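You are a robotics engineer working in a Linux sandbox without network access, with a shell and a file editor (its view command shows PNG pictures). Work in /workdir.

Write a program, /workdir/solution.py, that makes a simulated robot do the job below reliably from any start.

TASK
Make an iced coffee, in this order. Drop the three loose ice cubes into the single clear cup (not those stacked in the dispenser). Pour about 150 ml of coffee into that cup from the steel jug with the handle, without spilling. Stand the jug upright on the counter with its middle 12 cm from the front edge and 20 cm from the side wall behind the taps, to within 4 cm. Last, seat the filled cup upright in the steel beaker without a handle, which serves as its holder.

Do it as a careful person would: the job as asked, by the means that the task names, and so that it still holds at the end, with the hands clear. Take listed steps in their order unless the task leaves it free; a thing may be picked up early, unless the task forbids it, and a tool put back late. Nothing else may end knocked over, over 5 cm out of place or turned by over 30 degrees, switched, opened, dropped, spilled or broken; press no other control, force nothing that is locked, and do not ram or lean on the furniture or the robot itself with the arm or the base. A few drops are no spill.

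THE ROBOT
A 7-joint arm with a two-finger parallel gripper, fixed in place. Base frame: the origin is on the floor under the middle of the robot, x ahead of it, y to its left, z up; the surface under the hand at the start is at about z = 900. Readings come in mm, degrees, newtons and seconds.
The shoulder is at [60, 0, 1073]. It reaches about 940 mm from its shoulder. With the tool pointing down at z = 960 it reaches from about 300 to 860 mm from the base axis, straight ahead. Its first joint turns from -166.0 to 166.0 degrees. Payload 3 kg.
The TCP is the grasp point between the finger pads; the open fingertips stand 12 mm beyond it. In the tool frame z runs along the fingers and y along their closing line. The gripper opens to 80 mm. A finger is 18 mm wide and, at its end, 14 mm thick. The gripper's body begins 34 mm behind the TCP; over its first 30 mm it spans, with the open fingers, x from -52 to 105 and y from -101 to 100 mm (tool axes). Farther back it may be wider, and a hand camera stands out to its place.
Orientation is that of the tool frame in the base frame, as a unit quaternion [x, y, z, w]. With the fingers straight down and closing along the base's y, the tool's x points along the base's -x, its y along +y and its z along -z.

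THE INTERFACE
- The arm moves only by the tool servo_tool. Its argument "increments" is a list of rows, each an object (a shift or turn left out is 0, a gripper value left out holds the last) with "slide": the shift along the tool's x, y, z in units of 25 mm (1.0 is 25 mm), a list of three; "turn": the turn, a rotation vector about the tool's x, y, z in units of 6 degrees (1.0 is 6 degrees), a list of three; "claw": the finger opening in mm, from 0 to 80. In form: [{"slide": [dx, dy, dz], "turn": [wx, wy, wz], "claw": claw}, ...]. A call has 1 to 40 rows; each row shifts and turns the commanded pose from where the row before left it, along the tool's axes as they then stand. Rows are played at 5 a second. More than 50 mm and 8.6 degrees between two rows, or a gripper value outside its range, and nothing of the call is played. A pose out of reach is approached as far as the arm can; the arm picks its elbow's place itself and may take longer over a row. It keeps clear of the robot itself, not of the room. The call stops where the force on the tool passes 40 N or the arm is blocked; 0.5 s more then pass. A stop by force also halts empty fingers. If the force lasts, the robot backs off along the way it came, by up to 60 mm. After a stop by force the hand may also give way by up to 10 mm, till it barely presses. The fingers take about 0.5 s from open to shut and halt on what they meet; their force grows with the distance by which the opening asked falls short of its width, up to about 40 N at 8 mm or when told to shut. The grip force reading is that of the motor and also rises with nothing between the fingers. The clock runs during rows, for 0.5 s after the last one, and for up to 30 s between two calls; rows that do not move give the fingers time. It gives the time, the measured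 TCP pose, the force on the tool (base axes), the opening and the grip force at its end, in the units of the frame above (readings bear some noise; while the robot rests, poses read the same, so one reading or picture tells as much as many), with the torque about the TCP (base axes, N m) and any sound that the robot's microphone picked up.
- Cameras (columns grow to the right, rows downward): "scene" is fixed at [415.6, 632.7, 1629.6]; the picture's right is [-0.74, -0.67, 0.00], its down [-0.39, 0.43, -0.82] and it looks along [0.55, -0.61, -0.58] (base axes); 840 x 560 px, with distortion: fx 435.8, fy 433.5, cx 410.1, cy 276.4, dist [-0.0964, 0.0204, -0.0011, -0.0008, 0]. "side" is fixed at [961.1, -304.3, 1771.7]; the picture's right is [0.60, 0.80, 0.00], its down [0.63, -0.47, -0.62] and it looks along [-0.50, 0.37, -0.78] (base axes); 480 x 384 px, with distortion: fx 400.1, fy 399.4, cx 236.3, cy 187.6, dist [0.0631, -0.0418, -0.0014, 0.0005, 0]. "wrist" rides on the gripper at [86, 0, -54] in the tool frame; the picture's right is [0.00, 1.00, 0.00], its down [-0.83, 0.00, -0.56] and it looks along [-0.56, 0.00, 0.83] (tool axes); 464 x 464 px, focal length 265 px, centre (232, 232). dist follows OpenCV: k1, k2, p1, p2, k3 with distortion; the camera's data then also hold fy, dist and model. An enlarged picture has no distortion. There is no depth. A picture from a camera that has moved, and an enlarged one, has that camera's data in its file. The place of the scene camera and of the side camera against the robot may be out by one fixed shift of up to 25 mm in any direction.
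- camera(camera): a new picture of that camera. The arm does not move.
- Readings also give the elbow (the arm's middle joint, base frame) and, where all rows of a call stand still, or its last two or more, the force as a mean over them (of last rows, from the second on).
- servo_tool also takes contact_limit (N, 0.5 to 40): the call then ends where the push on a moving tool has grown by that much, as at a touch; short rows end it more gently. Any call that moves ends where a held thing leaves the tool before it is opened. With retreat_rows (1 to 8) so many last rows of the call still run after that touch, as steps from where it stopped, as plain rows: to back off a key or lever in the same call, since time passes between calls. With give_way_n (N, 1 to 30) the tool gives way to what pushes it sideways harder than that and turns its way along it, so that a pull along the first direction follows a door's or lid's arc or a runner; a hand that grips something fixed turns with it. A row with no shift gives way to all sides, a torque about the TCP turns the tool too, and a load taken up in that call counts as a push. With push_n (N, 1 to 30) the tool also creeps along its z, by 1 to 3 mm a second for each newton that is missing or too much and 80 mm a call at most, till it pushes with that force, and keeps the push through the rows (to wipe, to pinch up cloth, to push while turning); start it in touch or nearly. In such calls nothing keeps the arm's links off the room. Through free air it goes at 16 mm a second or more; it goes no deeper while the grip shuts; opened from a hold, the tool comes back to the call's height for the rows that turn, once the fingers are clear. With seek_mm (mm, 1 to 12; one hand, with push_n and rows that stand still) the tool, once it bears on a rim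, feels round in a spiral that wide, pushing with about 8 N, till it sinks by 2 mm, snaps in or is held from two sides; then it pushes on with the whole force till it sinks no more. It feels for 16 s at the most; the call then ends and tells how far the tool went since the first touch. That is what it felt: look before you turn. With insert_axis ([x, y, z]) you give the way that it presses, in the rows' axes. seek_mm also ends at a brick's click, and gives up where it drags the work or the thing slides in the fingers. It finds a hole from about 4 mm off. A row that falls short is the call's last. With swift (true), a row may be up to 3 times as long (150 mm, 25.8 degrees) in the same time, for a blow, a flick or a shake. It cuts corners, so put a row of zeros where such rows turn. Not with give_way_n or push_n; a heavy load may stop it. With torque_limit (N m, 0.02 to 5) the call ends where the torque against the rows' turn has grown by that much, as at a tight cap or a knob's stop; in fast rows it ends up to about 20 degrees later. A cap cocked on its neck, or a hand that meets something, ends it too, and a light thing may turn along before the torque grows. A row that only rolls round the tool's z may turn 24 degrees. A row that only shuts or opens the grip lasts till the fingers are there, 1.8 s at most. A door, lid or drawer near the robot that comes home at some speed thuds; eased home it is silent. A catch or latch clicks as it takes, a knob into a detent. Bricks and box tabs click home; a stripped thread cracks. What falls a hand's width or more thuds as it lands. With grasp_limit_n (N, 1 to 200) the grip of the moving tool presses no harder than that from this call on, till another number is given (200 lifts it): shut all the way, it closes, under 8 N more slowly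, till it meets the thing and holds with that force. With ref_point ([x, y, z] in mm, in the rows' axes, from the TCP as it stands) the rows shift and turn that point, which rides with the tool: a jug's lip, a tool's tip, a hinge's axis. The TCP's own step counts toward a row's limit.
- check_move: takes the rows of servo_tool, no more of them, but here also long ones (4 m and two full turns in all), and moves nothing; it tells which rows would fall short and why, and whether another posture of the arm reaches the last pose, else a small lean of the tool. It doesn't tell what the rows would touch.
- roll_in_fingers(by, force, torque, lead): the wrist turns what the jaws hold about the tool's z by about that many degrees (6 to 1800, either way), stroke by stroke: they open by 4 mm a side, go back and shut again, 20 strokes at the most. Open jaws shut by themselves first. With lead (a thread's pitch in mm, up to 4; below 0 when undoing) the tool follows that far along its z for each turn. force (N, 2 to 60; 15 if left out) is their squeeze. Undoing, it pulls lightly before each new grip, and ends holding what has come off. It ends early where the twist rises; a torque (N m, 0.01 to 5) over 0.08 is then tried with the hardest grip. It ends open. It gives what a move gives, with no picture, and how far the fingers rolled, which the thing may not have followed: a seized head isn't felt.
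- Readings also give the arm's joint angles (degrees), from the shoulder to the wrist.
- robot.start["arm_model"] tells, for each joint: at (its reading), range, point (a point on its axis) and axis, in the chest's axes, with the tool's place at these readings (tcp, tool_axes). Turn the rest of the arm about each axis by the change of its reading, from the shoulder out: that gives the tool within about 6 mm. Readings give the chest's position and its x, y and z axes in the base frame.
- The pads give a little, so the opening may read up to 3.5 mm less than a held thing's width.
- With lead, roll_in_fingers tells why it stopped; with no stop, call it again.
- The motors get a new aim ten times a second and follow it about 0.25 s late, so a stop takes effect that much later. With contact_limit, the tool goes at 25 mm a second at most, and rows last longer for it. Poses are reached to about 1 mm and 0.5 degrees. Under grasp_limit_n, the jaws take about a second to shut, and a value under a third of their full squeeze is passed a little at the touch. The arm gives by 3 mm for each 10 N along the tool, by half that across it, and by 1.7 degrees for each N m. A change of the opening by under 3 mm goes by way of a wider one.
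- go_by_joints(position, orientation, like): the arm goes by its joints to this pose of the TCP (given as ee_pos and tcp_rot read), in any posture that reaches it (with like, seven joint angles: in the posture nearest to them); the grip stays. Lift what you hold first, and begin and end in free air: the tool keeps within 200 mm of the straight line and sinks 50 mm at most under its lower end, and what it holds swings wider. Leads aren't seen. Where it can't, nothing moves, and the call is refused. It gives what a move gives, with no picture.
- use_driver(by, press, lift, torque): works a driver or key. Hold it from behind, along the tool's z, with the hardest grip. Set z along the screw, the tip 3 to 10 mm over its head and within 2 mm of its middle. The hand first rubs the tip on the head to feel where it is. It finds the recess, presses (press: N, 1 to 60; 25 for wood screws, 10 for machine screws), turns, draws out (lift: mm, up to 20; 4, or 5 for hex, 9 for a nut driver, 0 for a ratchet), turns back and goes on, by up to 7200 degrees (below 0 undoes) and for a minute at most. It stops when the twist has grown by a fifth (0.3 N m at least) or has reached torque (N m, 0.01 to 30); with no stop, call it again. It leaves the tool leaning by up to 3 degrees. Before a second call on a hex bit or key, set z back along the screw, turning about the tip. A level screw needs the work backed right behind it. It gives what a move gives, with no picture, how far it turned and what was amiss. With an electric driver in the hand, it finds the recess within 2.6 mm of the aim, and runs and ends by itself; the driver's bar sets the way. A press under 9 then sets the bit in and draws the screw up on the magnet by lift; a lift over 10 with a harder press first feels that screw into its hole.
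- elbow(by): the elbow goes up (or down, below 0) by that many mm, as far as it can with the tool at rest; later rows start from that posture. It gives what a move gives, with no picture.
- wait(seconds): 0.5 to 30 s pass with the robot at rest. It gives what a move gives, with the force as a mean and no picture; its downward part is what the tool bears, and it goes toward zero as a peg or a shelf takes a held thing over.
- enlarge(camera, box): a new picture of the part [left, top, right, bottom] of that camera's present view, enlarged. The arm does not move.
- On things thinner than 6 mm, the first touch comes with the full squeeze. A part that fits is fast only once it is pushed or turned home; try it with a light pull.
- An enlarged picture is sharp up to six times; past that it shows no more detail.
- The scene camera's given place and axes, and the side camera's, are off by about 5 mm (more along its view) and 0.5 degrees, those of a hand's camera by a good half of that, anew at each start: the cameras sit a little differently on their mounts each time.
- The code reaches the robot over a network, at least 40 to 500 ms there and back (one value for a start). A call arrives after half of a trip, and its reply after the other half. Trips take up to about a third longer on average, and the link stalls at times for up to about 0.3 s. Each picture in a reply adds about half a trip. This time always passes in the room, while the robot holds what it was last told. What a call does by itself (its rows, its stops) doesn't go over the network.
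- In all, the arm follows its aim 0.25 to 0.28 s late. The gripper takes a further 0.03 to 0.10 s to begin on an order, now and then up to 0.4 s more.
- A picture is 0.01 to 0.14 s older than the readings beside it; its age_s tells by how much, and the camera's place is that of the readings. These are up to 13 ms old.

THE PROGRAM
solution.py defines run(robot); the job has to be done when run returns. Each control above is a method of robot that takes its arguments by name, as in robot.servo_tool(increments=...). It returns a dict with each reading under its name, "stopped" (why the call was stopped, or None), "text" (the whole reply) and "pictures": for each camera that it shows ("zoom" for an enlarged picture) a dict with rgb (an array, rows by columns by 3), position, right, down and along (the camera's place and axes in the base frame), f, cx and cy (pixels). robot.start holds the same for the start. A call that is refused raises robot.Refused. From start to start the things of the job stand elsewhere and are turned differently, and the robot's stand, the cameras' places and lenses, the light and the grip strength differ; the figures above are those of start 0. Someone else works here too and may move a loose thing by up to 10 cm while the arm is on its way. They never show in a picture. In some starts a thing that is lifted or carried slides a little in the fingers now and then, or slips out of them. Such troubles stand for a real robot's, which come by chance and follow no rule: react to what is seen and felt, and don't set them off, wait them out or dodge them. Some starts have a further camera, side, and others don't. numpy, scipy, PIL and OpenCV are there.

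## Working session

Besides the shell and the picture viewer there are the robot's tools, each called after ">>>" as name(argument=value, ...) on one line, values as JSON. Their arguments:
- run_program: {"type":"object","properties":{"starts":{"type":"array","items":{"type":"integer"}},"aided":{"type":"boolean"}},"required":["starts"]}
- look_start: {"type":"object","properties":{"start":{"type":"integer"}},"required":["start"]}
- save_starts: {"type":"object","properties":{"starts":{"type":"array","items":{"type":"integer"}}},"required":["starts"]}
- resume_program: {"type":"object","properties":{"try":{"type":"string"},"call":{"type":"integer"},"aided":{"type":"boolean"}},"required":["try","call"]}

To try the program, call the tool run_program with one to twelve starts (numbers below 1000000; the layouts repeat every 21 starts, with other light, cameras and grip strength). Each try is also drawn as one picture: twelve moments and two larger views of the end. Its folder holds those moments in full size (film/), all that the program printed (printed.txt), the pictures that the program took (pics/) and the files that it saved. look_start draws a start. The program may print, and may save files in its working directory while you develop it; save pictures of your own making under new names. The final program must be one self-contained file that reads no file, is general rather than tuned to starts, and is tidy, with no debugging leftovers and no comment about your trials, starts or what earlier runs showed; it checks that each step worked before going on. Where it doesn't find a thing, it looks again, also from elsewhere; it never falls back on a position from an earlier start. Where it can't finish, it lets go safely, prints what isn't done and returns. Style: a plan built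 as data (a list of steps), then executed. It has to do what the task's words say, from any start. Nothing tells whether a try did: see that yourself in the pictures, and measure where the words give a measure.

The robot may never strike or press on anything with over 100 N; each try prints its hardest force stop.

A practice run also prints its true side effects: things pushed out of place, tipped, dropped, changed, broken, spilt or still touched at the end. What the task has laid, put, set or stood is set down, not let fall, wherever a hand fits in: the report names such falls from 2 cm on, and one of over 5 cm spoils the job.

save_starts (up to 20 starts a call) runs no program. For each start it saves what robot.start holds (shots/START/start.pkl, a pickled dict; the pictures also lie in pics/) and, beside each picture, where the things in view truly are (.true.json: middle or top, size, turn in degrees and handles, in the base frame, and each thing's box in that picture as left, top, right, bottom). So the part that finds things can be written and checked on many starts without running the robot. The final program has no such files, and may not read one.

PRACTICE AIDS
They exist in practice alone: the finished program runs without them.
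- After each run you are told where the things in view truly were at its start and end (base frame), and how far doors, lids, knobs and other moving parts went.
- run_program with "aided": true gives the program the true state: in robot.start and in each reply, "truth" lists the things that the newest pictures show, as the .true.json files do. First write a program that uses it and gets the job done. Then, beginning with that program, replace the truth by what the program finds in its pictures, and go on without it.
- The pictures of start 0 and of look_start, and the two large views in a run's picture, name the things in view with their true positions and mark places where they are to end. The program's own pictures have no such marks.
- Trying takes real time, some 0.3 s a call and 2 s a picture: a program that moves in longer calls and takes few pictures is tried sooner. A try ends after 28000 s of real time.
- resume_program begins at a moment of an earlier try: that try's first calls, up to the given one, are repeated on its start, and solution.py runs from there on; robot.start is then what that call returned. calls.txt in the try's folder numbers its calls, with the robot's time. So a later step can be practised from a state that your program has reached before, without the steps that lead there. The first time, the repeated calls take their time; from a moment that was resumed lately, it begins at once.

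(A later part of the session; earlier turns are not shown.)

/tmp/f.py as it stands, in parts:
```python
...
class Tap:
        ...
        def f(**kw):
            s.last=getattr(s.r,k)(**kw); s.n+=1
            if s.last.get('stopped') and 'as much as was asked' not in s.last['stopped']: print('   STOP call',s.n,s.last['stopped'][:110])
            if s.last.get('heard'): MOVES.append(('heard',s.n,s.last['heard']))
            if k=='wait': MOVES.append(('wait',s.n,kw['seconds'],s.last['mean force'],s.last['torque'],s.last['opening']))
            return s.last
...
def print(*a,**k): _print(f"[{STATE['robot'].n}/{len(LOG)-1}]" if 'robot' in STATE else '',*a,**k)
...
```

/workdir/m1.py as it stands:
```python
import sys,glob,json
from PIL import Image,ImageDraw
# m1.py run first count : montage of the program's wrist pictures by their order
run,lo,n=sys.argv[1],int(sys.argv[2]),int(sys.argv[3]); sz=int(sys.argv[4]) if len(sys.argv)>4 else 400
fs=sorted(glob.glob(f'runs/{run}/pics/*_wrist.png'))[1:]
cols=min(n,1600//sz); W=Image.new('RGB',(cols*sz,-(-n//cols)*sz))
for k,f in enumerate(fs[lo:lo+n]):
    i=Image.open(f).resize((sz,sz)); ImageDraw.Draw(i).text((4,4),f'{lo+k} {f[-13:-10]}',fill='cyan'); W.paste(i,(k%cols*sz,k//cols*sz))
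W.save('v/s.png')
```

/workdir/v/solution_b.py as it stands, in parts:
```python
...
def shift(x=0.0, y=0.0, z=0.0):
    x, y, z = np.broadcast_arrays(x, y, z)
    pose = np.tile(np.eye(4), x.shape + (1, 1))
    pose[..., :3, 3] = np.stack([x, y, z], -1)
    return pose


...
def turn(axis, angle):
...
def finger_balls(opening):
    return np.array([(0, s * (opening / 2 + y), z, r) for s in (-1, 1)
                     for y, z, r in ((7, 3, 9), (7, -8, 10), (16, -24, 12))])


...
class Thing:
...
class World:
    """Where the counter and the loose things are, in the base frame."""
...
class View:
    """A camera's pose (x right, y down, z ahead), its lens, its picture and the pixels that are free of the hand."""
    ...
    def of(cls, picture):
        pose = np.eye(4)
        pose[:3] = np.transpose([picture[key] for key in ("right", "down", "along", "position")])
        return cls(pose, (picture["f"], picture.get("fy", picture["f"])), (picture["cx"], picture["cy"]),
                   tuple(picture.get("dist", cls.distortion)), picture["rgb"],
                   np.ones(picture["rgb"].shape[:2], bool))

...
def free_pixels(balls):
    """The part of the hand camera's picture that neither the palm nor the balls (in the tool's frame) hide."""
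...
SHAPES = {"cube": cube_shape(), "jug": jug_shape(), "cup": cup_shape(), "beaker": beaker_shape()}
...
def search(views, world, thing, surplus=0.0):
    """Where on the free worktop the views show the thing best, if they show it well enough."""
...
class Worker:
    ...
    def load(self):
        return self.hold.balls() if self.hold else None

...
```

>>> run_program(starts=[112,113,114,115,116,117,118,119,120,121,122,123])

```text
start 112: the program ran to its end; ended at 472 s after 190 calls; force stops 0; side effects: none; picture: runs/040_start112/film.png
truly, at the start (base frame, mm): ice cube middle [539.0, 510.0, 909.0], turned 5.0 degrees; plastic cup middle [232.0, 766.0, 959.0], turned -15.0 degrees; ice cube middle [423.0, 500.0, 909.0], turned 8.0 degrees; ice cube middle [342.0, 592.0, 909.0], turned -61.0 degrees; steel milk jug middle [217.0, 449.0, 955.0], turned -1.0 degrees; right counter corner top [330.0, 510.0, 900.0], turned 0.0 degrees; steel beaker middle [75.0, 696.0, 944.0], turned -115.0 degrees; iced latte menu tile middle [790.0, 100.0, 1265.0], slid to -0.0 (shut 0.0, open 2.0); iced coffee menu tile middle [790.0, 100.0, 1306.0], slid to -0.0 (shut 0.0, open 2.0); soda menu tile middle [790.0, 100.0, 1224.0], slid to -0.0 (shut 0.0, open 2.0)
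truly, at the end (base frame, mm): ice cube middle [56.0, 690.0, 988.0], turned -169.0 degrees; plastic cup middle [75.0, 695.0, 989.0], turned -129.0 degrees; ice cube middle [83.0, 711.0, 988.0], turned -100.0 degrees; ice cube middle [90.0, 684.0, 987.0], turned -120.0 degrees; steel milk jug middle [438.0, 465.0, 955.0], turned -88.0 degrees; right counter corner top [330.0, 510.0, 900.0], turned 0.0 degrees; steel beaker middle [76.0, 695.0, 944.0], turned -116.0 degrees
truly, parts that move: iced latte menu tile slides from 0 (shut) to 2 (open) mm: -0 at the start, -0 to -0 on the way, -0 at the end; iced coffee menu tile slides from 0 (shut) to 2 (open) mm: -0 at the start, -0 to -0 on the way, -0 at the end; soda menu tile slides from 0 (shut) to 2 (open) mm: -0 at the start, -0 to -0 on the way, -0 at the end; right pick-up tray slides from 0 (shut) to 135 (open) mm: 0 at the start, 0 to 0 on the way, 0 at the end; rinse key slides from 0 (shut) to 2 (open) mm: -0 at the start, -0 to -0 on the way, -0 at the end; stop key slides from 0 (shut) to 2 (open) mm: -0 at the start, -0 to -0 on the way, -0 at the end; middle pick-up tray slides from 0 (shut) to 135 (open) mm: 0 at the start, 0 to 0 on the way, 0 at the end; left pick-up tray slides from 0 (shut) to 135 (open) mm: 0 at the start, 0 to 0 on the way, 0 at the end
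done: find the counter
done: find the things
done: drop ice cube 1 into the cup
done: drop ice cube 2 into the cup
drop ice cube 3 into the cup: the cube is no longer where it was
done: drop ice cube 3 into the cup
147 ml are poured
done: pour the coffee
done: stand the jug at its place
done: seat the cup in the beaker
done: see that the jug is still at its place

start 113: the program ran to its end; ended at 408 s after 166 calls; force stops 0; side effects: none; picture: runs/040_start113/film.png
truly, at the start (base frame, mm): ice cube middle [431.0, 54.0, 909.0], turned -31.0 degrees; plastic cup middle [596.0, 168.0, 959.0], turned 79.0 degrees; ice cube middle [372.0, 29.0, 909.0], turned -76.0 degrees; ice cube middle [372.0, -247.0, 909.0], turned 107.0 degrees; steel milk jug middle [368.0, 142.0, 955.0], turned -174.0 degrees; right counter corner top [460.0, -30.0, 900.0], turned -90.0 degrees; steel beaker middle [765.0, 182.0, 944.0], turned -45.0 degrees
truly, at the end (base frame, mm): plastic cup middle [763.0, 184.0, 987.0], turned 116.0 degrees; ice cube middle [765.0, 168.0, 985.0], turned -121.0 degrees; ice cube middle [747.0, 185.0, 984.0], turned 139.0 degrees; steel milk jug middle [415.0, -136.0, 955.0], turned 161.0 degrees; right counter corner top [460.0, -30.0, 900.0], turned -90.0 degrees; steel beaker middle [763.0, 184.0, 944.0], turned -43.0 degrees
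truly, parts that move: right pick-up tray slides from 0 (shut) to 135 (open) mm: 0 at the start, 0 to 0 on the way, 0 at the end; stop key slides from 0 (shut) to 2 (open) mm: -0 at the start, -0 to -0 on the way, -0 at the end; hot water key slides from 0 (shut) to 2 (open) mm: -0 at the start, -0 to -0 on the way, -0 at the end; americano key slides from 0 (shut) to 2 (open) mm: -0 at the start, -0 to -0 on the way, -0 at the end; rinse key slides from 0 (shut) to 2 (open) mm: -0 at the start, -0 to -0 on the way, -0 at the end; lungo key slides from 0 (shut) to 2 (open) mm: -0 at the start, -0 to -0 on the way, -0 at the end; double key slides from 0 (shut) to 2 (open) mm: -0 at the start, -0 to -0 on the way, -0 at the end; middle pick-up tray slides from 0 (shut) to 135 (open) mm: 0 at the start, 0 to 0 on the way, 0 at the end
done: find the counter
done: find the things
done: drop ice cube 1 into the cup
done: drop ice cube 2 into the cup
done: drop ice cube 3 into the cup
152 ml are poured
done: pour the coffee
done: stand the jug at its place
done: seat the cup in the beaker
done: see that the jug is still at its place

start 114: the program ran to its end; ended at 417 s after 163 calls; force stops 0; side effects: none; picture: runs/040_start114/film.png
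truly, at the start (base frame, mm): ice cube middle [198.0, -338.0, 909.0], turned 27.0 degrees; plastic cup middle [682.0, -377.0, 959.0], turned 116.0 degrees; ice cube middle [163.0, -518.0, 909.0], turned 124.0 degrees; ice cube middle [282.0, -404.0, 909.0], turned -80.0 degrees; steel milk jug middle [360.0, -220.0, 955.0], turned 119.0 degrees; right counter corner top [198.0, -382.0, 900.0], turned -135.0 degrees; steel beaker middle [564.0, -513.0, 944.0], turned -42.0 degrees; right pick-up tray middle [462.0, -142.0, 916.0], slid to 0.0 (shut 0.0, open 135.0); middle pick-up tray middle [605.0, 2.0, 916.0], slid to 0.0 (shut 0.0, open 135.0)
truly, at the end (base frame, mm): ice cube middle [557.0, -496.0, 979.0], turned -170.0 degrees; plastic cup middle [560.0, -516.0, 982.0], turned 108.0 degrees; ice cube middle [577.0, -521.0, 979.0], turned 107.0 degrees; ice cube middle [551.0, -522.0, 978.0], turned -153.0 degrees; steel milk jug middle [102.0, -439.0, 955.0], turned -15.0 degrees; right counter corner top [198.0, -382.0, 900.0], turned -135.0 degrees; steel beaker middle [561.0, -516.0, 944.0], turned -46.0 degrees
truly, parts that move: right pick-up tray slides from 0 (shut) to 135 (open) mm: 0 at the start, 0 to 0 on the way, 0 at the end; middle pick-up tray slides from 0 (shut) to 135 (open) mm: 0 at the start, 0 to 0 on the way, 0 at the end
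done: find the counter
done: find the things
done: drop ice cube 1 into the cup
done: drop ice cube 2 into the cup
done: drop ice cube 3 into the cup
147 ml are poured
done: pour the coffee
done: stand the jug at its place
done: seat the cup in the beaker
done: see that the jug is still at its place

start 115: the program ran to its end; ended at 446 s after 168 calls; force stops 0; side effects: none; picture: runs/040_start115/film.png
truly, at the start (base frame, mm): ice cube middle [365.0, 188.0, 909.0], turned -87.0 degrees; plastic cup middle [428.0, 531.0, 959.0], turned 107.0 degrees; ice cube middle [563.0, 177.0, 909.0], turned 142.0 degrees; ice cube middle [406.0, 291.0, 909.0], turned -160.0 degrees; steel milk jug middle [347.0, 381.0, 955.0], turned 7.0 degrees; right counter corner top [417.0, 234.0, 900.0], turned -45.0 degrees; steel beaker middle [602.0, 575.0, 944.0], turned -152.0 degrees; iced coffee menu tile middle [453.0, -382.0, 1306.0], slid to -0.0 (shut 0.0, open 2.0); iced latte menu tile middle [453.0, -382.0, 1265.0], slid to -0.0 (shut 0.0, open 2.0); soda menu tile middle [453.0, -382.0, 1224.0], slid to -0.0 (shut 0.0, open 2.0)
truly, at the end (base frame, mm): ice cube middle [609.0, 559.0, 987.0], turned -105.0 degrees; plastic cup middle [602.0, 576.0, 988.0], turned -170.0 degrees; ice cube middle [619.0, 583.0, 987.0], turned 3.0 degrees; ice cube middle [591.0, 572.0, 985.0], turned -64.0 degrees; steel milk jug middle [476.0, 123.0, 955.0], turned -44.0 degrees; right counter corner top [417.0, 234.0, 900.0], turned -45.0 degrees; steel beaker middle [602.0, 576.0, 944.0], turned -151.0 degrees
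truly, parts that move: iced coffee menu tile slides from 0 (shut) to 2 (open) mm: -0 at the start, -0 to -0 on the way, -0 at the end; iced latte menu tile slides from 0 (shut) to 2 (open) mm: -0 at the start, -0 to -0 on the way, -0 at the end; soda menu tile slides from 0 (shut) to 2 (open) mm: -0 at the start, -0 to -0 on the way, -0 at the end; right pick-up tray slides from 0 (shut) to 135 (open) mm: 0 at the start, 0 to 0 on the way, 0 at the end; americano key slides from 0 (shut) to 2 (open) mm: -0 at the start, -0 to -0 on the way, -0 at the end; hot water key slides from 0 (shut) to 2 (open) mm: -0 at the start, -0 to -0 on the way, -0 at the end; lungo key slides from 0 (shut) to 2 (open) mm: -0 at the start, -0 to -0 on the way, -0 at the end; rinse key slides from 0 (shut) to 2 (open) mm: -0 at the start, -0 to -0 on the way, -0 at the end
done: find the counter
done: find the things
done: drop ice cube 1 into the cup
done: drop ice cube 2 into the cup
done: drop ice cube 3 into the cup
153 ml are poured
done: pour the coffee
done: stand the jug at its place
done: seat the cup in the beaker
done: see that the jug is still at its place

start 116: the program ran to its end; ended at 500 s after 191 calls; force stops 0; side effects: none; picture: runs/040_start116/film.png
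truly, at the start (base frame, mm): ice cube middle [492.0, -128.0, 909.0], turned -77.0 degrees; plastic cup middle [759.0, 292.0, 959.0], turned 173.0 degrees; ice cube middle [550.0, -123.0, 909.0], turned -21.0 degrees; ice cube middle [474.0, -192.0, 909.0], turned 120.0 degrees; steel milk jug middle [562.0, 126.0, 955.0], turned -176.0 degrees; right counter corner top [510.0, -80.0, 900.0], turned -90.0 degrees; steel beaker middle [829.0, 68.0, 944.0], turned 83.0 degrees
truly, at the end (base frame, mm): ice cube middle [818.0, 55.0, 982.0], turned 85.0 degrees; plastic cup middle [828.0, 67.0, 982.0], turned 161.0 degrees; ice cube middle [830.0, 76.0, 982.0], turned 177.0 degrees; ice cube middle [839.0, 53.0, 982.0], turned 86.0 degrees; steel milk jug middle [474.0, -183.0, 955.0], turned 44.0 degrees; right counter corner top [510.0, -80.0, 900.0], turned -90.0 degrees; steel beaker middle [828.0, 68.0, 944.0], turned 84.0 degrees
truly, parts that move: right pick-up tray slides from 0 (shut) to 135 (open) mm: 0 at the start, 0 to 0 on the way, 0 at the end; americano key slides from 0 (shut) to 2 (open) mm: -0 at the start, -0 to -0 on the way, -0 at the end; hot water key slides from 0 (shut) to 2 (open) mm: -0 at the start, -0 to -0 on the way, -0 at the end; lungo key slides from 0 (shut) to 2 (open) mm: -0 at the start, -0 to -0 on the way, -0 at the end; double key slides from 0 (shut) to 2 (open) mm: -0 at the start, -0 to -0 on the way, -0 at the end; espresso key slides from 0 (shut) to 2 (open) mm: -0 at the start, -0 to -0 on the way, -0 at the end; standby key slides from 0 (shut) to 2 (open) mm: -0 at the start, -0 to -0 on the way, -0 at the end; ristretto key slides from 0 (shut) to 2 (open) mm: -0 at the start, -0 to -0 on the way, -0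 at the end
done: find the counter
done: find the things
done: drop ice cube 1 into the cup
done: drop ice cube 2 into the cup
done: drop ice cube 3 into the cup
160 ml are poured
done: pour the coffee
done: stand the jug at its place
done: seat the cup in the beaker
done: see that the jug is still at its place

start 117: the program ran to its end; ended at 462 s after 190 calls; force stops 0; side effects: none; picture: runs/040_start117/film.png
truly, at the start (base frame, mm): ice cube middle [466.0, 86.0, 909.0], turned 164.0 degrees; plastic cup middle [520.0, 595.0, 959.0], turned -80.0 degrees; ice cube middle [390.0, 273.0, 909.0], turned 159.0 degrees; ice cube middle [326.0, 234.0, 909.0], turned 56.0 degrees; steel milk jug middle [192.0, 382.0, 955.0], turned -180.0 degrees; right counter corner top [382.0, 269.0, 900.0], turned -45.0 degrees; steel beaker middle [315.0, 687.0, 944.0], turned -44.0 degrees
truly, at the end (base frame, mm): ice cube middle [324.0, 672.0, 982.0], turned -68.0 degrees; plastic cup middle [314.0, 688.0, 982.0], turned -43.0 degrees; ice cube middle [299.0, 687.0, 982.0], turned 20.0 degrees; ice cube middle [323.0, 696.0, 980.0], turned 156.0 degrees; steel milk jug middle [435.0, 171.0, 955.0], turned 70.0 degrees; right counter corner top [382.0, 269.0, 900.0], turned -45.0 degrees; steel beaker middle [314.0, 688.0, 944.0], turned -43.0 degrees
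truly, parts that move: right pick-up tray slides from 0 (shut) to 135 (open) mm: 0 at the start, 0 to 0 on the way, 0 at the end; americano key slides from 0 (shut) to 2 (open) mm: -0 at the start, -0 to -0 on the way, -0 at the end; lungo key slides from 0 (shut) to 2 (open) mm: -0 at the start, -0 to -0 on the way, -0 at the end; rinse key slides from 0 (shut) to 2 (open) mm: -0 at the start, -0 to -0 on the way, -0 at the end; double key slides from 0 (shut) to 2 (open) mm: -0 at the start, -0 to -0 on the way, -0 at the end; stop key slides from 0 (shut) to 2 (open) mm: -0 at the start, -0 to -0 on the way, -0 at the end; espresso key slides from 0 (shut) to 2 (open) mm: -0 at the start, -0 to -0 on the way, -0 at the end; standby key slides from 0 (shut) to 2 (open) mm: -0 at the start, -0 to -0 on the way, -0 at the end
done: find the counter
done: find the things
done: drop ice cube 1 into the cup
done: drop ice cube 2 into the cup
done: drop ice cube 3 into the cup
165 ml are poured
done: pour the coffee
done: stand the jug at its place
done: seat the cup in the beaker
done: see that the jug is still at its place

start 118: the program ran to its end; ended at 448 s after 183 calls; force stops 0; side effects: none; picture: runs/040_start118/film.png
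truly, at the start (base frame, mm): ice cube middle [167.0, -464.0, 909.0], turned -106.0 degrees; plastic cup middle [610.0, -394.0, 959.0], turned -15.0 degrees; ice cube middle [298.0, -537.0, 909.0], turned 7.0 degrees; ice cube middle [272.0, -387.0, 909.0], turned -166.0 degrees; steel milk jug middle [401.0, -248.0, 955.0], turned -79.0 degrees; right counter corner top [304.0, -417.0, 900.0], turned -135.0 degrees; steel beaker middle [796.0, -467.0, 944.0], turned -42.0 degrees; right pick-up tray middle [568.0, -177.0, 916.0], slid to 0.0 (shut 0.0, open 135.0)
truly, at the end (base frame, mm): ice cube middle [808.0, -476.0, 987.0], turned -149.0 degrees; plastic cup middle [797.0, -467.0, 989.0], turned -129.0 degrees; ice cube middle [779.0, -468.0, 987.0], turned -139.0 degrees; ice cube middle [806.0, -451.0, 986.0], turned -151.0 degrees; steel milk jug middle [190.0, -472.0, 955.0], turned -164.0 degrees; right counter corner top [304.0, -417.0, 900.0], turned -135.0 degrees; steel beaker middle [797.0, -467.0, 944.0], turned -42.0 degrees
truly, parts that move: right pick-up tray slides from 0 (shut) to 135 (open) mm: 0 at the start, 0 to 0 on the way, 0 at the end; americano key slides from 0 (shut) to 2 (open) mm: -0 at the start, -0 to -0 on the way, -0 at the end; hot water key slides from 0 (shut) to 2 (open) mm: -0 at the start, -0 to -0 on the way, -0 at the end; lungo key slides from 0 (shut) to 2 (open) mm: -0 at the start, -0 to -0 on the way, -0 at the end; rinse key slides from 0 (shut) to 2 (open) mm: -0 at the start, -0 to -0 on the way, -0 at the end; double key slides from 0 (shut) to 2 (open) mm: -0 at the start, -0 to -0 on the way, -0 at the end; stop key slides from 0 (shut) to 2 (open) mm: -0 at the start, -0 to -0 on the way,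 -0 at the end; espresso key slides from 0 (shut) to 2 (open) mm: -0 at the start, -0 to -0 on the way, -0 at the end
done: find the counter
done: find the things
done: drop ice cube 1 into the cup
done: drop ice cube 2 into the cup
done: drop ice cube 3 into the cup
pour the coffee: the jug is no longer where it was
159 ml are poured
done: pour the coffee
done: stand the jug at its place
seat the cup in the beaker: the cup doesn't come to rest at its place
done: seat the cup in the beaker
done: see that the jug is still at its place

start 119: the program ran to its end; ended at 449 s after 183 calls; force stops 0; side effects: none; picture: runs/040_start119/film.png
truly, at the start (base frame, mm): ice cube middle [488.0, -200.0, 909.0], turned 153.0 degrees; plastic cup middle [610.0, 250.0, 959.0], turned 86.0 degrees; ice cube middle [450.0, -136.0, 909.0], turned 90.0 degrees; ice cube middle [336.0, -185.0, 909.0], turned -24.0 degrees; steel milk jug middle [392.0, 93.0, 955.0], turned 32.0 degrees; right counter corner top [410.0, -30.0, 900.0], turned -90.0 degrees; steel beaker middle [810.0, -24.0, 944.0], turned -81.0 degrees; right pick-up tray middle [427.0, 326.0, 916.0], slid to 0.0 (shut 0.0, open 135.0)
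truly, at the end (base frame, mm): ice cube middle [805.0, -7.0, 981.0], turned 97.0 degrees; plastic cup middle [806.0, -24.0, 982.0], turned 25.0 degrees; ice cube middle [796.0, -38.0, 981.0], turned -65.0 degrees; ice cube middle [824.0, -29.0, 980.0], turned 61.0 degrees; steel milk jug middle [378.0, -144.0, 955.0], turned -12.0 degrees; right counter corner top [410.0, -30.0, 900.0], turned -90.0 degrees; steel beaker middle [806.0, -24.0, 944.0], turned -78.0 degrees
truly, parts that move: right pick-up tray slides from 0 (shut) to 135 (open) mm: 0 at the start, 0 to 0 on the way, 0 at the end; americano key slides from 0 (shut) to 2 (open) mm: -0 at the start, -0 to -0 on the way, -0 at the end; hot water key slides from 0 (shut) to 2 (open) mm: -0 at the start, -0 to -0 on the way, -0 at the end; lungo key slides from 0 (shut) to 2 (open) mm: -0 at the start, -0 to -0 on the way, -0 at the end; rinse key slides from 0 (shut) to 2 (open) mm: -0 at the start, -0 to -0 on the way, -0 at the end; double key slides from 0 (shut) to 2 (open) mm: -0 at the start, -0 to -0 on the way, -0 at the end; stop key slides from 0 (shut) to 2 (open) mm: -0 at the start, -0 to -0 on the way, -0 at the end; espresso key slides from 0 (shut) to 2 (open) mm: -0 at the start, -0 to -0 on the way, -0 at the end
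done: find the counter
done: find the things
done: drop ice cube 1 into the cup
done: drop ice cube 2 into the cup
drop ice cube 3 into the cup: the cube isn't in the fingers
done: drop ice cube 3 into the cup
152 ml are poured
done: pour the coffee
done: stand the jug at its place
done: seat the cup in the beaker
done: see that the jug is still at its place

start 120: the program ran to its end; ended at 398 s after 163 calls; force stops 0; side effects: none; picture: runs/040_start120/film.png
truly, at the start (base frame, mm): ice cube middle [459.0, -182.0, 909.0], turned 71.0 degrees; plastic cup middle [663.0, 245.0, 959.0], turned -154.0 degrees; ice cube middle [447.0, -355.0, 909.0], turned 51.0 degrees; ice cube middle [361.0, -329.0, 909.0], turned -2.0 degrees; steel milk jug middle [383.0, 32.0, 955.0], turned -63.0 degrees; right counter corner top [410.0, -130.0, 900.0], turned -90.0 degrees; steel beaker middle [800.0, -5.0, 944.0], turned 61.0 degrees; right pick-up tray middle [427.0, 226.0, 916.0], slid to 0.0 (shut 0.0, open 135.0); middle pick-up tray middle [427.0, 429.0, 916.0], slid to 0.0 (shut 0.0, open 135.0)
truly, at the end (base frame, mm): ice cube middle [804.0, -21.0, 982.0], turned 128.0 degrees; plastic cup middle [800.0, -6.0, 987.0], turned -23.0 degrees; ice cube middle [800.0, 8.0, 982.0], turned 35.0 degrees; ice cube middle [782.0, -8.0, 980.0], turned -8.0 degrees; steel milk jug middle [369.0, -247.0, 955.0], turned -103.0 degrees; right counter corner top [410.0, -130.0, 900.0], turned -90.0 degrees; steel beaker middle [800.0, -6.0, 944.0], turned 60.0 degrees
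truly, parts that move: right pick-up tray slides from 0 (shut) to 135 (open) mm: 0 at the start, 0 to 0 on the way, 0 at the end; middle pick-up tray slides from 0 (shut) to 135 (open) mm: 0 at the start, 0 to 0 on the way, 0 at the end; left pick-up tray slides from 0 (shut) to 135 (open) mm: 0 at the start, 0 to 0 on the way, 0 at the end; lungo key slides from 0 (shut) to 2 (open) mm: -0 at the start, -0 to -0 on the way, -0 at the end; americano key slides from 0 (shut) to 2 (open) mm: -0 at the start, -0 to -0 on the way, -0 at the end; double key slides from 0 (shut) to 2 (open) mm: -0 at the start, -0 to -0 on the way, -0 at the end; hot water key slides from 0 (shut) to 2 (open) mm: -0 at the start, -0 to -0 on the way, -0 at the end; rinse key slides from 0 (shut) to 2 (open) mm: -0 at the start, -0 to -0 on the way, -0 at the end
done: find the counter
done: find the things
done: drop ice cube 1 into the cup
done: drop ice cube 2 into the cup
done: drop ice cube 3 into the cup
141 ml are poured
done: pour the coffee
done: stand the jug at its place
done: seat the cup in the beaker
done: see that the jug is still at its place

start 121: the program ran to its end; ended at 488 s after 183 calls; force stops 0; side effects: none; picture: runs/040_start121/film.png
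truly, at the start (base frame, mm): ice cube middle [634.0, 3.0, 909.0], turned 126.0 degrees; plastic cup middle [494.0, 593.0, 959.0], turned -138.0 degrees; ice cube middle [542.0, 178.0, 909.0], turned 178.0 degrees; ice cube middle [519.0, 119.0, 909.0], turned 166.0 degrees; steel milk jug middle [341.0, 305.0, 955.0], turned 0.0 degrees; right counter corner top [523.0, 198.0, 900.0], turned -45.0 degrees; steel beaker middle [742.0, 472.0, 944.0], turned -37.0 degrees; americano menu tile middle [559.0, -417.0, 1347.0], slid to -0.0 (shut 0.0, open 2.0); iced coffee menu tile middle [559.0, -417.0, 1306.0], slid to -0.0 (shut 0.0, open 2.0); iced latte menu tile middle [559.0, -417.0, 1265.0], slid to -0.0 (shut 0.0, open 2.0); soda menu tile middle [559.0, -417.0, 1224.0], slid to -0.0 (shut 0.0, open 2.0)
truly, at the end (base frame, mm): ice cube middle [732.0, 458.0, 989.0], turned -145.0 degrees; plastic cup middle [740.0, 473.0, 988.0], turned -123.0 degrees; ice cube middle [740.0, 489.0, 989.0], turned -55.0 degrees; ice cube middle [721.0, 478.0, 988.0], turned -53.0 degrees; steel milk jug middle [580.0, 98.0, 955.0], turned 45.0 degrees; right counter corner top [523.0, 198.0, 900.0], turned -45.0 degrees; steel beaker middle [740.0, 472.0, 944.0], turned -39.0 degrees
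truly, parts that move: americano menu tile slides from 0 (shut) to 2 (open) mm: -0 at the start, -0 to -0 on the way, -0 at the end; iced coffee menu tile slides from 0 (shut) to 2 (open) mm: -0 at the start, -0 to -0 on the way, -0 at the end; iced latte menu tile slides from 0 (shut) to 2 (open) mm: -0 at the start, -0 to -0 on the way, -0 at the end; soda menu tile slides from 0 (shut) to 2 (open) mm: -0 at the start, -0 to -0 on the way, -0 at the end; right pick-up tray slides from 0 (shut) to 135 (open) mm: 0 at the start, 0 to 0 on the way, 0 at the end; americano key slides from 0 (shut) to 2 (open) mm: -0 at the start, -0 to -0 on the way, -0 at the end; hot water key slides from 0 (shut) to 2 (open) mm: -0 at the start, -0 to -0 on the way, -0 at the end; lungo key slides from 0 (shut) to 2 (open) mm: -0 at the start, -0 to -0 on the way, -0 at the end
done: find the counter
done: find the things
done: drop ice cube 1 into the cup
done: drop ice cube 2 into the cup
done: drop ice cube 3 into the cup
166 ml are poured
done: pour the coffee
done: stand the jug at its place
done: seat the cup in the beaker
done: see that the jug is still at its place

start 122: the program did not end by itself; ended at 328 s after 135 calls; force stops 0; side effects: milk jug tipped; spilled 206 ml or g; milk jug was dropped, not set down; something was spilt; picture: runs/040_start122/film.png
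truly, at the start (base frame, mm): ice cube middle [658.0, 105.0, 909.0], turned 34.0 degrees; plastic cup middle [841.0, 320.0, 959.0], turned 172.0 degrees; ice cube middle [617.0, 115.0, 909.0], turned 45.0 degrees; ice cube middle [717.0, -82.0, 909.0], turned 138.0 degrees; steel milk jug middle [512.0, 238.0, 955.0], turned -101.0 degrees; right counter corner top [594.0, 57.0, 900.0], turned -45.0 degrees; steel beaker middle [523.0, 470.0, 944.0], turned 39.0 degrees
truly, at the end (base frame, mm): ice cube middle [607.0, 332.0, 922.0], turned 114.0 degrees; plastic cup middle [621.0, 340.0, 959.0], turned 125.0 degrees; ice cube middle [629.0, 334.0, 921.0], turned 15.0 degrees; ice cube middle [622.0, 355.0, 921.0], turned 8.0 degrees; steel milk jug middle [518.0, 161.0, 942.0], turned -109.0 degrees; right counter corner top [594.0, 57.0, 900.0], turned -45.0 degrees; steel beaker middle [523.0, 470.0, 944.0], turned 39.0 degrees; right pick-up tray middle [354.0, 320.0, 916.0], slid to -0.0 (shut 0.0, open 135.0)
truly, parts that move: right pick-up tray slides from 0 (shut) to 135 (open) mm: 0 at the start, 0 to 0 on the way, -0 at the end; espresso key slides from 0 (shut) to 2 (open) mm: -0 at the start, -0 to -0 on the way, -0 at the end; middle pick-up tray slides from 0 (shut) to 135 (open) mm: 0 at the start, 0 to 0 on the way, 0 at the end; left pick-up tray slides from 0 (shut) to 135 (open) mm: 0 at the start, 0 to 0 on the way, 0 at the end
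done: find the counter
done: find the things
done: drop ice cube 1 into the cup
done: drop ice cube 2 into the cup
done: drop ice cube 3 into the cup
pour the coffee: stopped in row 15: the held thing left the tool; the commanded pose is now the measured one

start 123: the program ran to its end; ended at 521 s after 186 calls; force stops 0; side effects: none; picture: runs/040_start123/film.png
truly, at the start (base frame, mm): ice cube middle [544.0, -42.0, 909.0], turned 97.0 degrees; plastic cup middle [829.0, 122.0, 959.0], turned 170.0 degrees; ice cube middle [453.0, -309.0, 909.0], turned 8.0 degrees; ice cube middle [422.0, -108.0, 909.0], turned -36.0 degrees; steel milk jug middle [545.0, 118.0, 955.0], turned 163.0 degrees; right counter corner top [510.0, -80.0, 900.0], turned -90.0 degrees; steel beaker middle [739.0, 247.0, 944.0], turned 80.0 degrees
truly, at the end (base frame, mm): ice cube middle [724.0, 257.0, 980.0], turned -93.0 degrees; plastic cup middle [738.0, 248.0, 982.0], turned 27.0 degrees; ice cube middle [729.0, 231.0, 980.0], turned 63.0 degrees; ice cube middle [749.0, 259.0, 979.0], turned -173.0 degrees; steel milk jug middle [476.0, -196.0, 955.0], turned -31.0 degrees; right counter corner top [510.0, -80.0, 900.0], turned -90.0 degrees; steel beaker middle [738.0, 248.0, 944.0], turned 78.0 degrees
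truly, parts that move: right pick-up tray slides from 0 (shut) to 135 (open) mm: 0 at the start, 0 to 0 on the way, 0 at the end; hot water key slides from 0 (shut) to 2 (open) mm: -0 at the start, -0 to -0 on the way, -0 at the end; americano key slides from 0 (shut) to 2 (open) mm: -0 at the start, -0 to -0 on the way, -0 at the end; rinse key slides from 0 (shut) to 2 (open) mm: -0 at the start, -0 to -0 on the way, -0 at the end; lungo key slides from 0 (shut) to 2 (open) mm: -0 at the start, -0 to -0 on the way, -0 at the end; stop key slides from 0 (shut) to 2 (open) mm: -0 at the start, -0 to -0 on the way, -0 at the end; double key slides from 0 (shut) to 2 (open) mm: -0 at the start, -0 to -0 on the way, -0 at the end; espresso key slides from 0 (shut) to 2 (open) mm: -0 at the start, -0 to -0 on the way, -0 at the end
done: find the counter
done: find the things
done: drop ice cube 1 into the cup
done: drop ice cube 2 into the cup
done: drop ice cube 3 into the cup
146 ml are poured
done: pour the coffee
done: stand the jug at its place
done: seat the cup in the beaker
done: see that the jug is still at its place
```

```bash
cd /workdir; cmp solution.py v/solution_b.py; cat runs/040_start122/printed.txt; sed -n '97,$p' runs/040_start122/calls.txt | awk '{printf "%s:%s:%s ",$1,$2,substr($4,1,4)}'; echo; ls runs/040_start122/pics/*_wrist.png | wc -l; python3 m1.py 040_start122 37 12 266
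```

```text
done: find the counter
done: find the things
done: drop ice cube 1 into the cup
done: drop ice cube 2 into the cup
done: drop ice cube 3 into the cup
pour the coffee: stopped in row 15: the held thing left the tool; the commanded pose is now the measured one
97:231.6:serv 98:232.0:came 99:234.9:serv 100:235.2:came 101:243.1:serv 102:243.4:came 103:245.3:serv 104:251.8:serv 105:252.1:came 106:253.6:serv 107:256.1:serv 108:256.4:came 109:277.5:wait 110:281.4:serv 111:282.7:serv 112:285.4:serv 113:285.6:came 114:289.3:serv 115:289.6:came 116:293.1:serv 117:293.4:came 118:297.1:serv 119:297.4:came 120:300.4:serv 121:300.7:came 122:304.4:serv 123:304.7:came 124:309.1:serv 125:309.4:came 126:313.6:serv 127:313.9:came 128:316.9:serv 129:317.2:came 130:320.2:serv 131:320.5:came 132:323.5:serv 133:323.8:came 134:327.1:serv 135:327.4:came 
55
```

View /workdir/v/s.png

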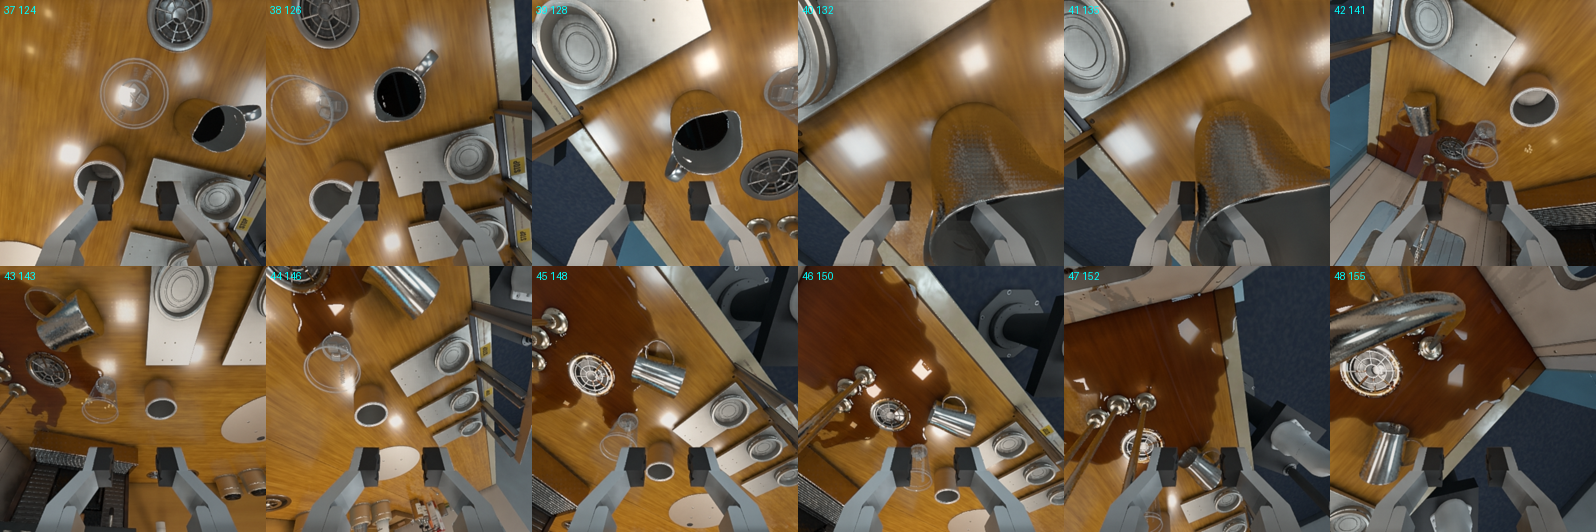

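```bash
cd /workdir; free -m | head -2; cat /sys/fs/cgroup/memory.max /sys/fs/cgroup/memory.events 2>/dev/null; cat > q5.py <<'E'
import sys,glob,json,time,resource,types,numpy as np
from PIL import Image
S=types.ModuleType('sol'); sys.modules['sol']=S; exec(open('v/solution_b.py').read(),S.__dict__)
fs=sorted(glob.glob('runs/040_start122/pics/*_wrist.png'))[1:]
def view(f):
    j=json.load(open(f[:-3]+'json')); j['rgb']=np.array(Image.open(f).convert('RGB')); v=S.View.of(j); v.free=S.free_pixels(S.finger_balls(28)); return v
print(open(fs[0][:-3]+'json').read()[:400])
V=[view(f) for f in fs[42:]]
w=S.World(S.shift(594,57,900)@S.turn('z',45)@S.shift(-160,-310))
jug=S.Thing('jug',S.SHAPES['jug'],S.shift(512,238,900)); w.things=[S.Thing('cup',S.SHAPES['cup'],S.shift(621,340,900)),S.Thing('beaker',S.SHAPES['beaker'],S.shift(523,470,900)),jug]
t=time.time(); print(len(V),S.search(V,w,jug),time.time()-t,resource.getrusage(0).ru_maxrss/1e3,'MB')
E
OMP_NUM_THREADS=1 timeout 300 python3 q5.py; dmesg 2>/dev/null | tail -3; ls -la --time-style=full-iso runs/040_start12[123]/ | grep -v '^total'; ls -l --time-style=full-iso runs/040_start122/pics | tail -2
```

```text
               total        used        free      shared  buff/cache   available
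Mem:            3984         299        3756          13         106        3685
{"position": [337.5, 174.7, 1405.4], "right": [-0.0014, 1.0, 0.001], "down": [0.8265, 0.0006, 0.5628], "along": [0.5628, 0.0016, -0.8265], "f": 265.4, "cx": 232.0, "cy": 232.0, "age_s": 0.029}
12 None 2.614612579345703 335.452 MB
runs/040_start121/:
drwxr-xr-x   4 agent agent    4096 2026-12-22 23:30:13.197832625 +0000 .
drwxr-xr-x 103 agent agent    4096 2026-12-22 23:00:21.451324175 +0000 ..
-rw-r--r--   1 agent agent    3621 1970-01-01 00:00:00.000000000 +0000 calls.txt
drwxr-xr-x   2 agent agent    4096 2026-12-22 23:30:13.177832624 +0000 film
-rw-r--r--   1 agent agent 1455456 1970-01-01 00:00:00.000000000 +0000 film.png
drwxr-xr-x   2 agent agent    4096 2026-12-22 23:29:25.137830868 +0000 pics
-rw-r--r--   1 agent agent     301 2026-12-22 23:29:25.213830871 +0000 printed.txt
-rw-r--r--   1 agent agent   72959 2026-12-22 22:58:19.126736886 +0000 solution.py

runs/040_start122/:
drwxr-xr-x   4 agent agent    4096 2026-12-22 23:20:45.157811863 +0000 .
drwxr-xr-x 103 agent agent    4096 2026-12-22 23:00:21.451324175 +0000 ..
-rw-r--r--   1 agent agent    2720 1970-01-01 00:00:00.000000000 +0000 calls.txt
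drwxr-xr-x   2 agent agent    4096 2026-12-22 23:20:45.113811862 +0000 film
-rw-r--r--   1 agent agent 1615976 1970-01-01 00:00:00.000000000 +0000 film.png
drwxr-xr-x   2 agent agent    4096 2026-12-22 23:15:17.479733157 +0000 pics
-rw-r--r--   1 agent agent     259 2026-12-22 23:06:22.683746853 +0000 printed.txt
-rw-r--r--   1 agent agent   72959 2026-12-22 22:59:07.320958253 +0000 solution.py

runs/040_start123/:
drwxr-xr-x   4 agent agent    4096 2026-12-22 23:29:32.465831136 +0000 .
drwxr-xr-x 103 agent agent    4096 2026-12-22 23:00:21.451324175 +0000 ..
-rw-r--r--   1 agent agent    3742 1970-01-01 00:00:00.000000000 +0000 calls.txt
drwxr-xr-x   2 agent agent    4096 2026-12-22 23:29:32.437831135 +0000 film
-rw-r--r--   1 agent agent 1627819 1970-01-01 00:00:00.000000000 +0000 film.png
drwxr-xr-x   2 agent agent    4096 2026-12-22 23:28:50.633829607 +0000 pics
-rw-r--r--   1 agent agent     301 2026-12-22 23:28:50.705829610 +0000 printed.txt
-rw-r--r--   1 agent agent   72959 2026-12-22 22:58:16.279797635 +0000 solution.py
-rw-r--r-- 1 agent agent    199 1970-01-01 00:00:00.000000000 +0000 166_wrist.json
-rw-r--r-- 1 agent agent 303988 1970-01-01 00:00:00.000000000 +0000 166_wrist.png
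```

```bash
cd /workdir; ls; cmp solution.py v/solution_b.py && echo same; wc -l solution.py; ls runs | tail -15
```

```text
__pycache__
a1.py
a2.py
a3.py
a4.py
a5.py
b1.py
b2.py
b3.py
b4.py
b5.py
b6.py
build.py
c1.py
c2.py
c3.py
c4.py
c5.py
c6.py
d1.py
d2.py
d3.py
dev
ds.py
e1.py
e2.py
ev.py
f1.txt
f2.txt
fake.py
geo.py
kin0.py
lay.py
lg.py
lib.py
log.pkl
m1.py
mont.py
mounts.pkl
nulllog.pkl
p1.py
p10.py
p11.py
p12.py
p13.py
p2.py
p3.py
p4.py
p5.py
p6.py
p7.py
p8.py
p9.py
pics
q1.py
q2.py
q3.py
q4.py
q5.py
runs
shots
solution.py
src
src_v1
src_v2
start0
t1.py
t10.py
t11.py
t12.py
t2.py
t3.py
t4.py
t5.py
t6.py
t7.py
t8.py
t9.py
tab.py
v
xlib.py
same
1551 solution.py
037_start103
038_start103
039_start100
040_start112
040_start113
040_start114
040_start115
040_start116
040_start117
040_start118
040_start119
040_start120
040_start121
040_start122
040_start123
```

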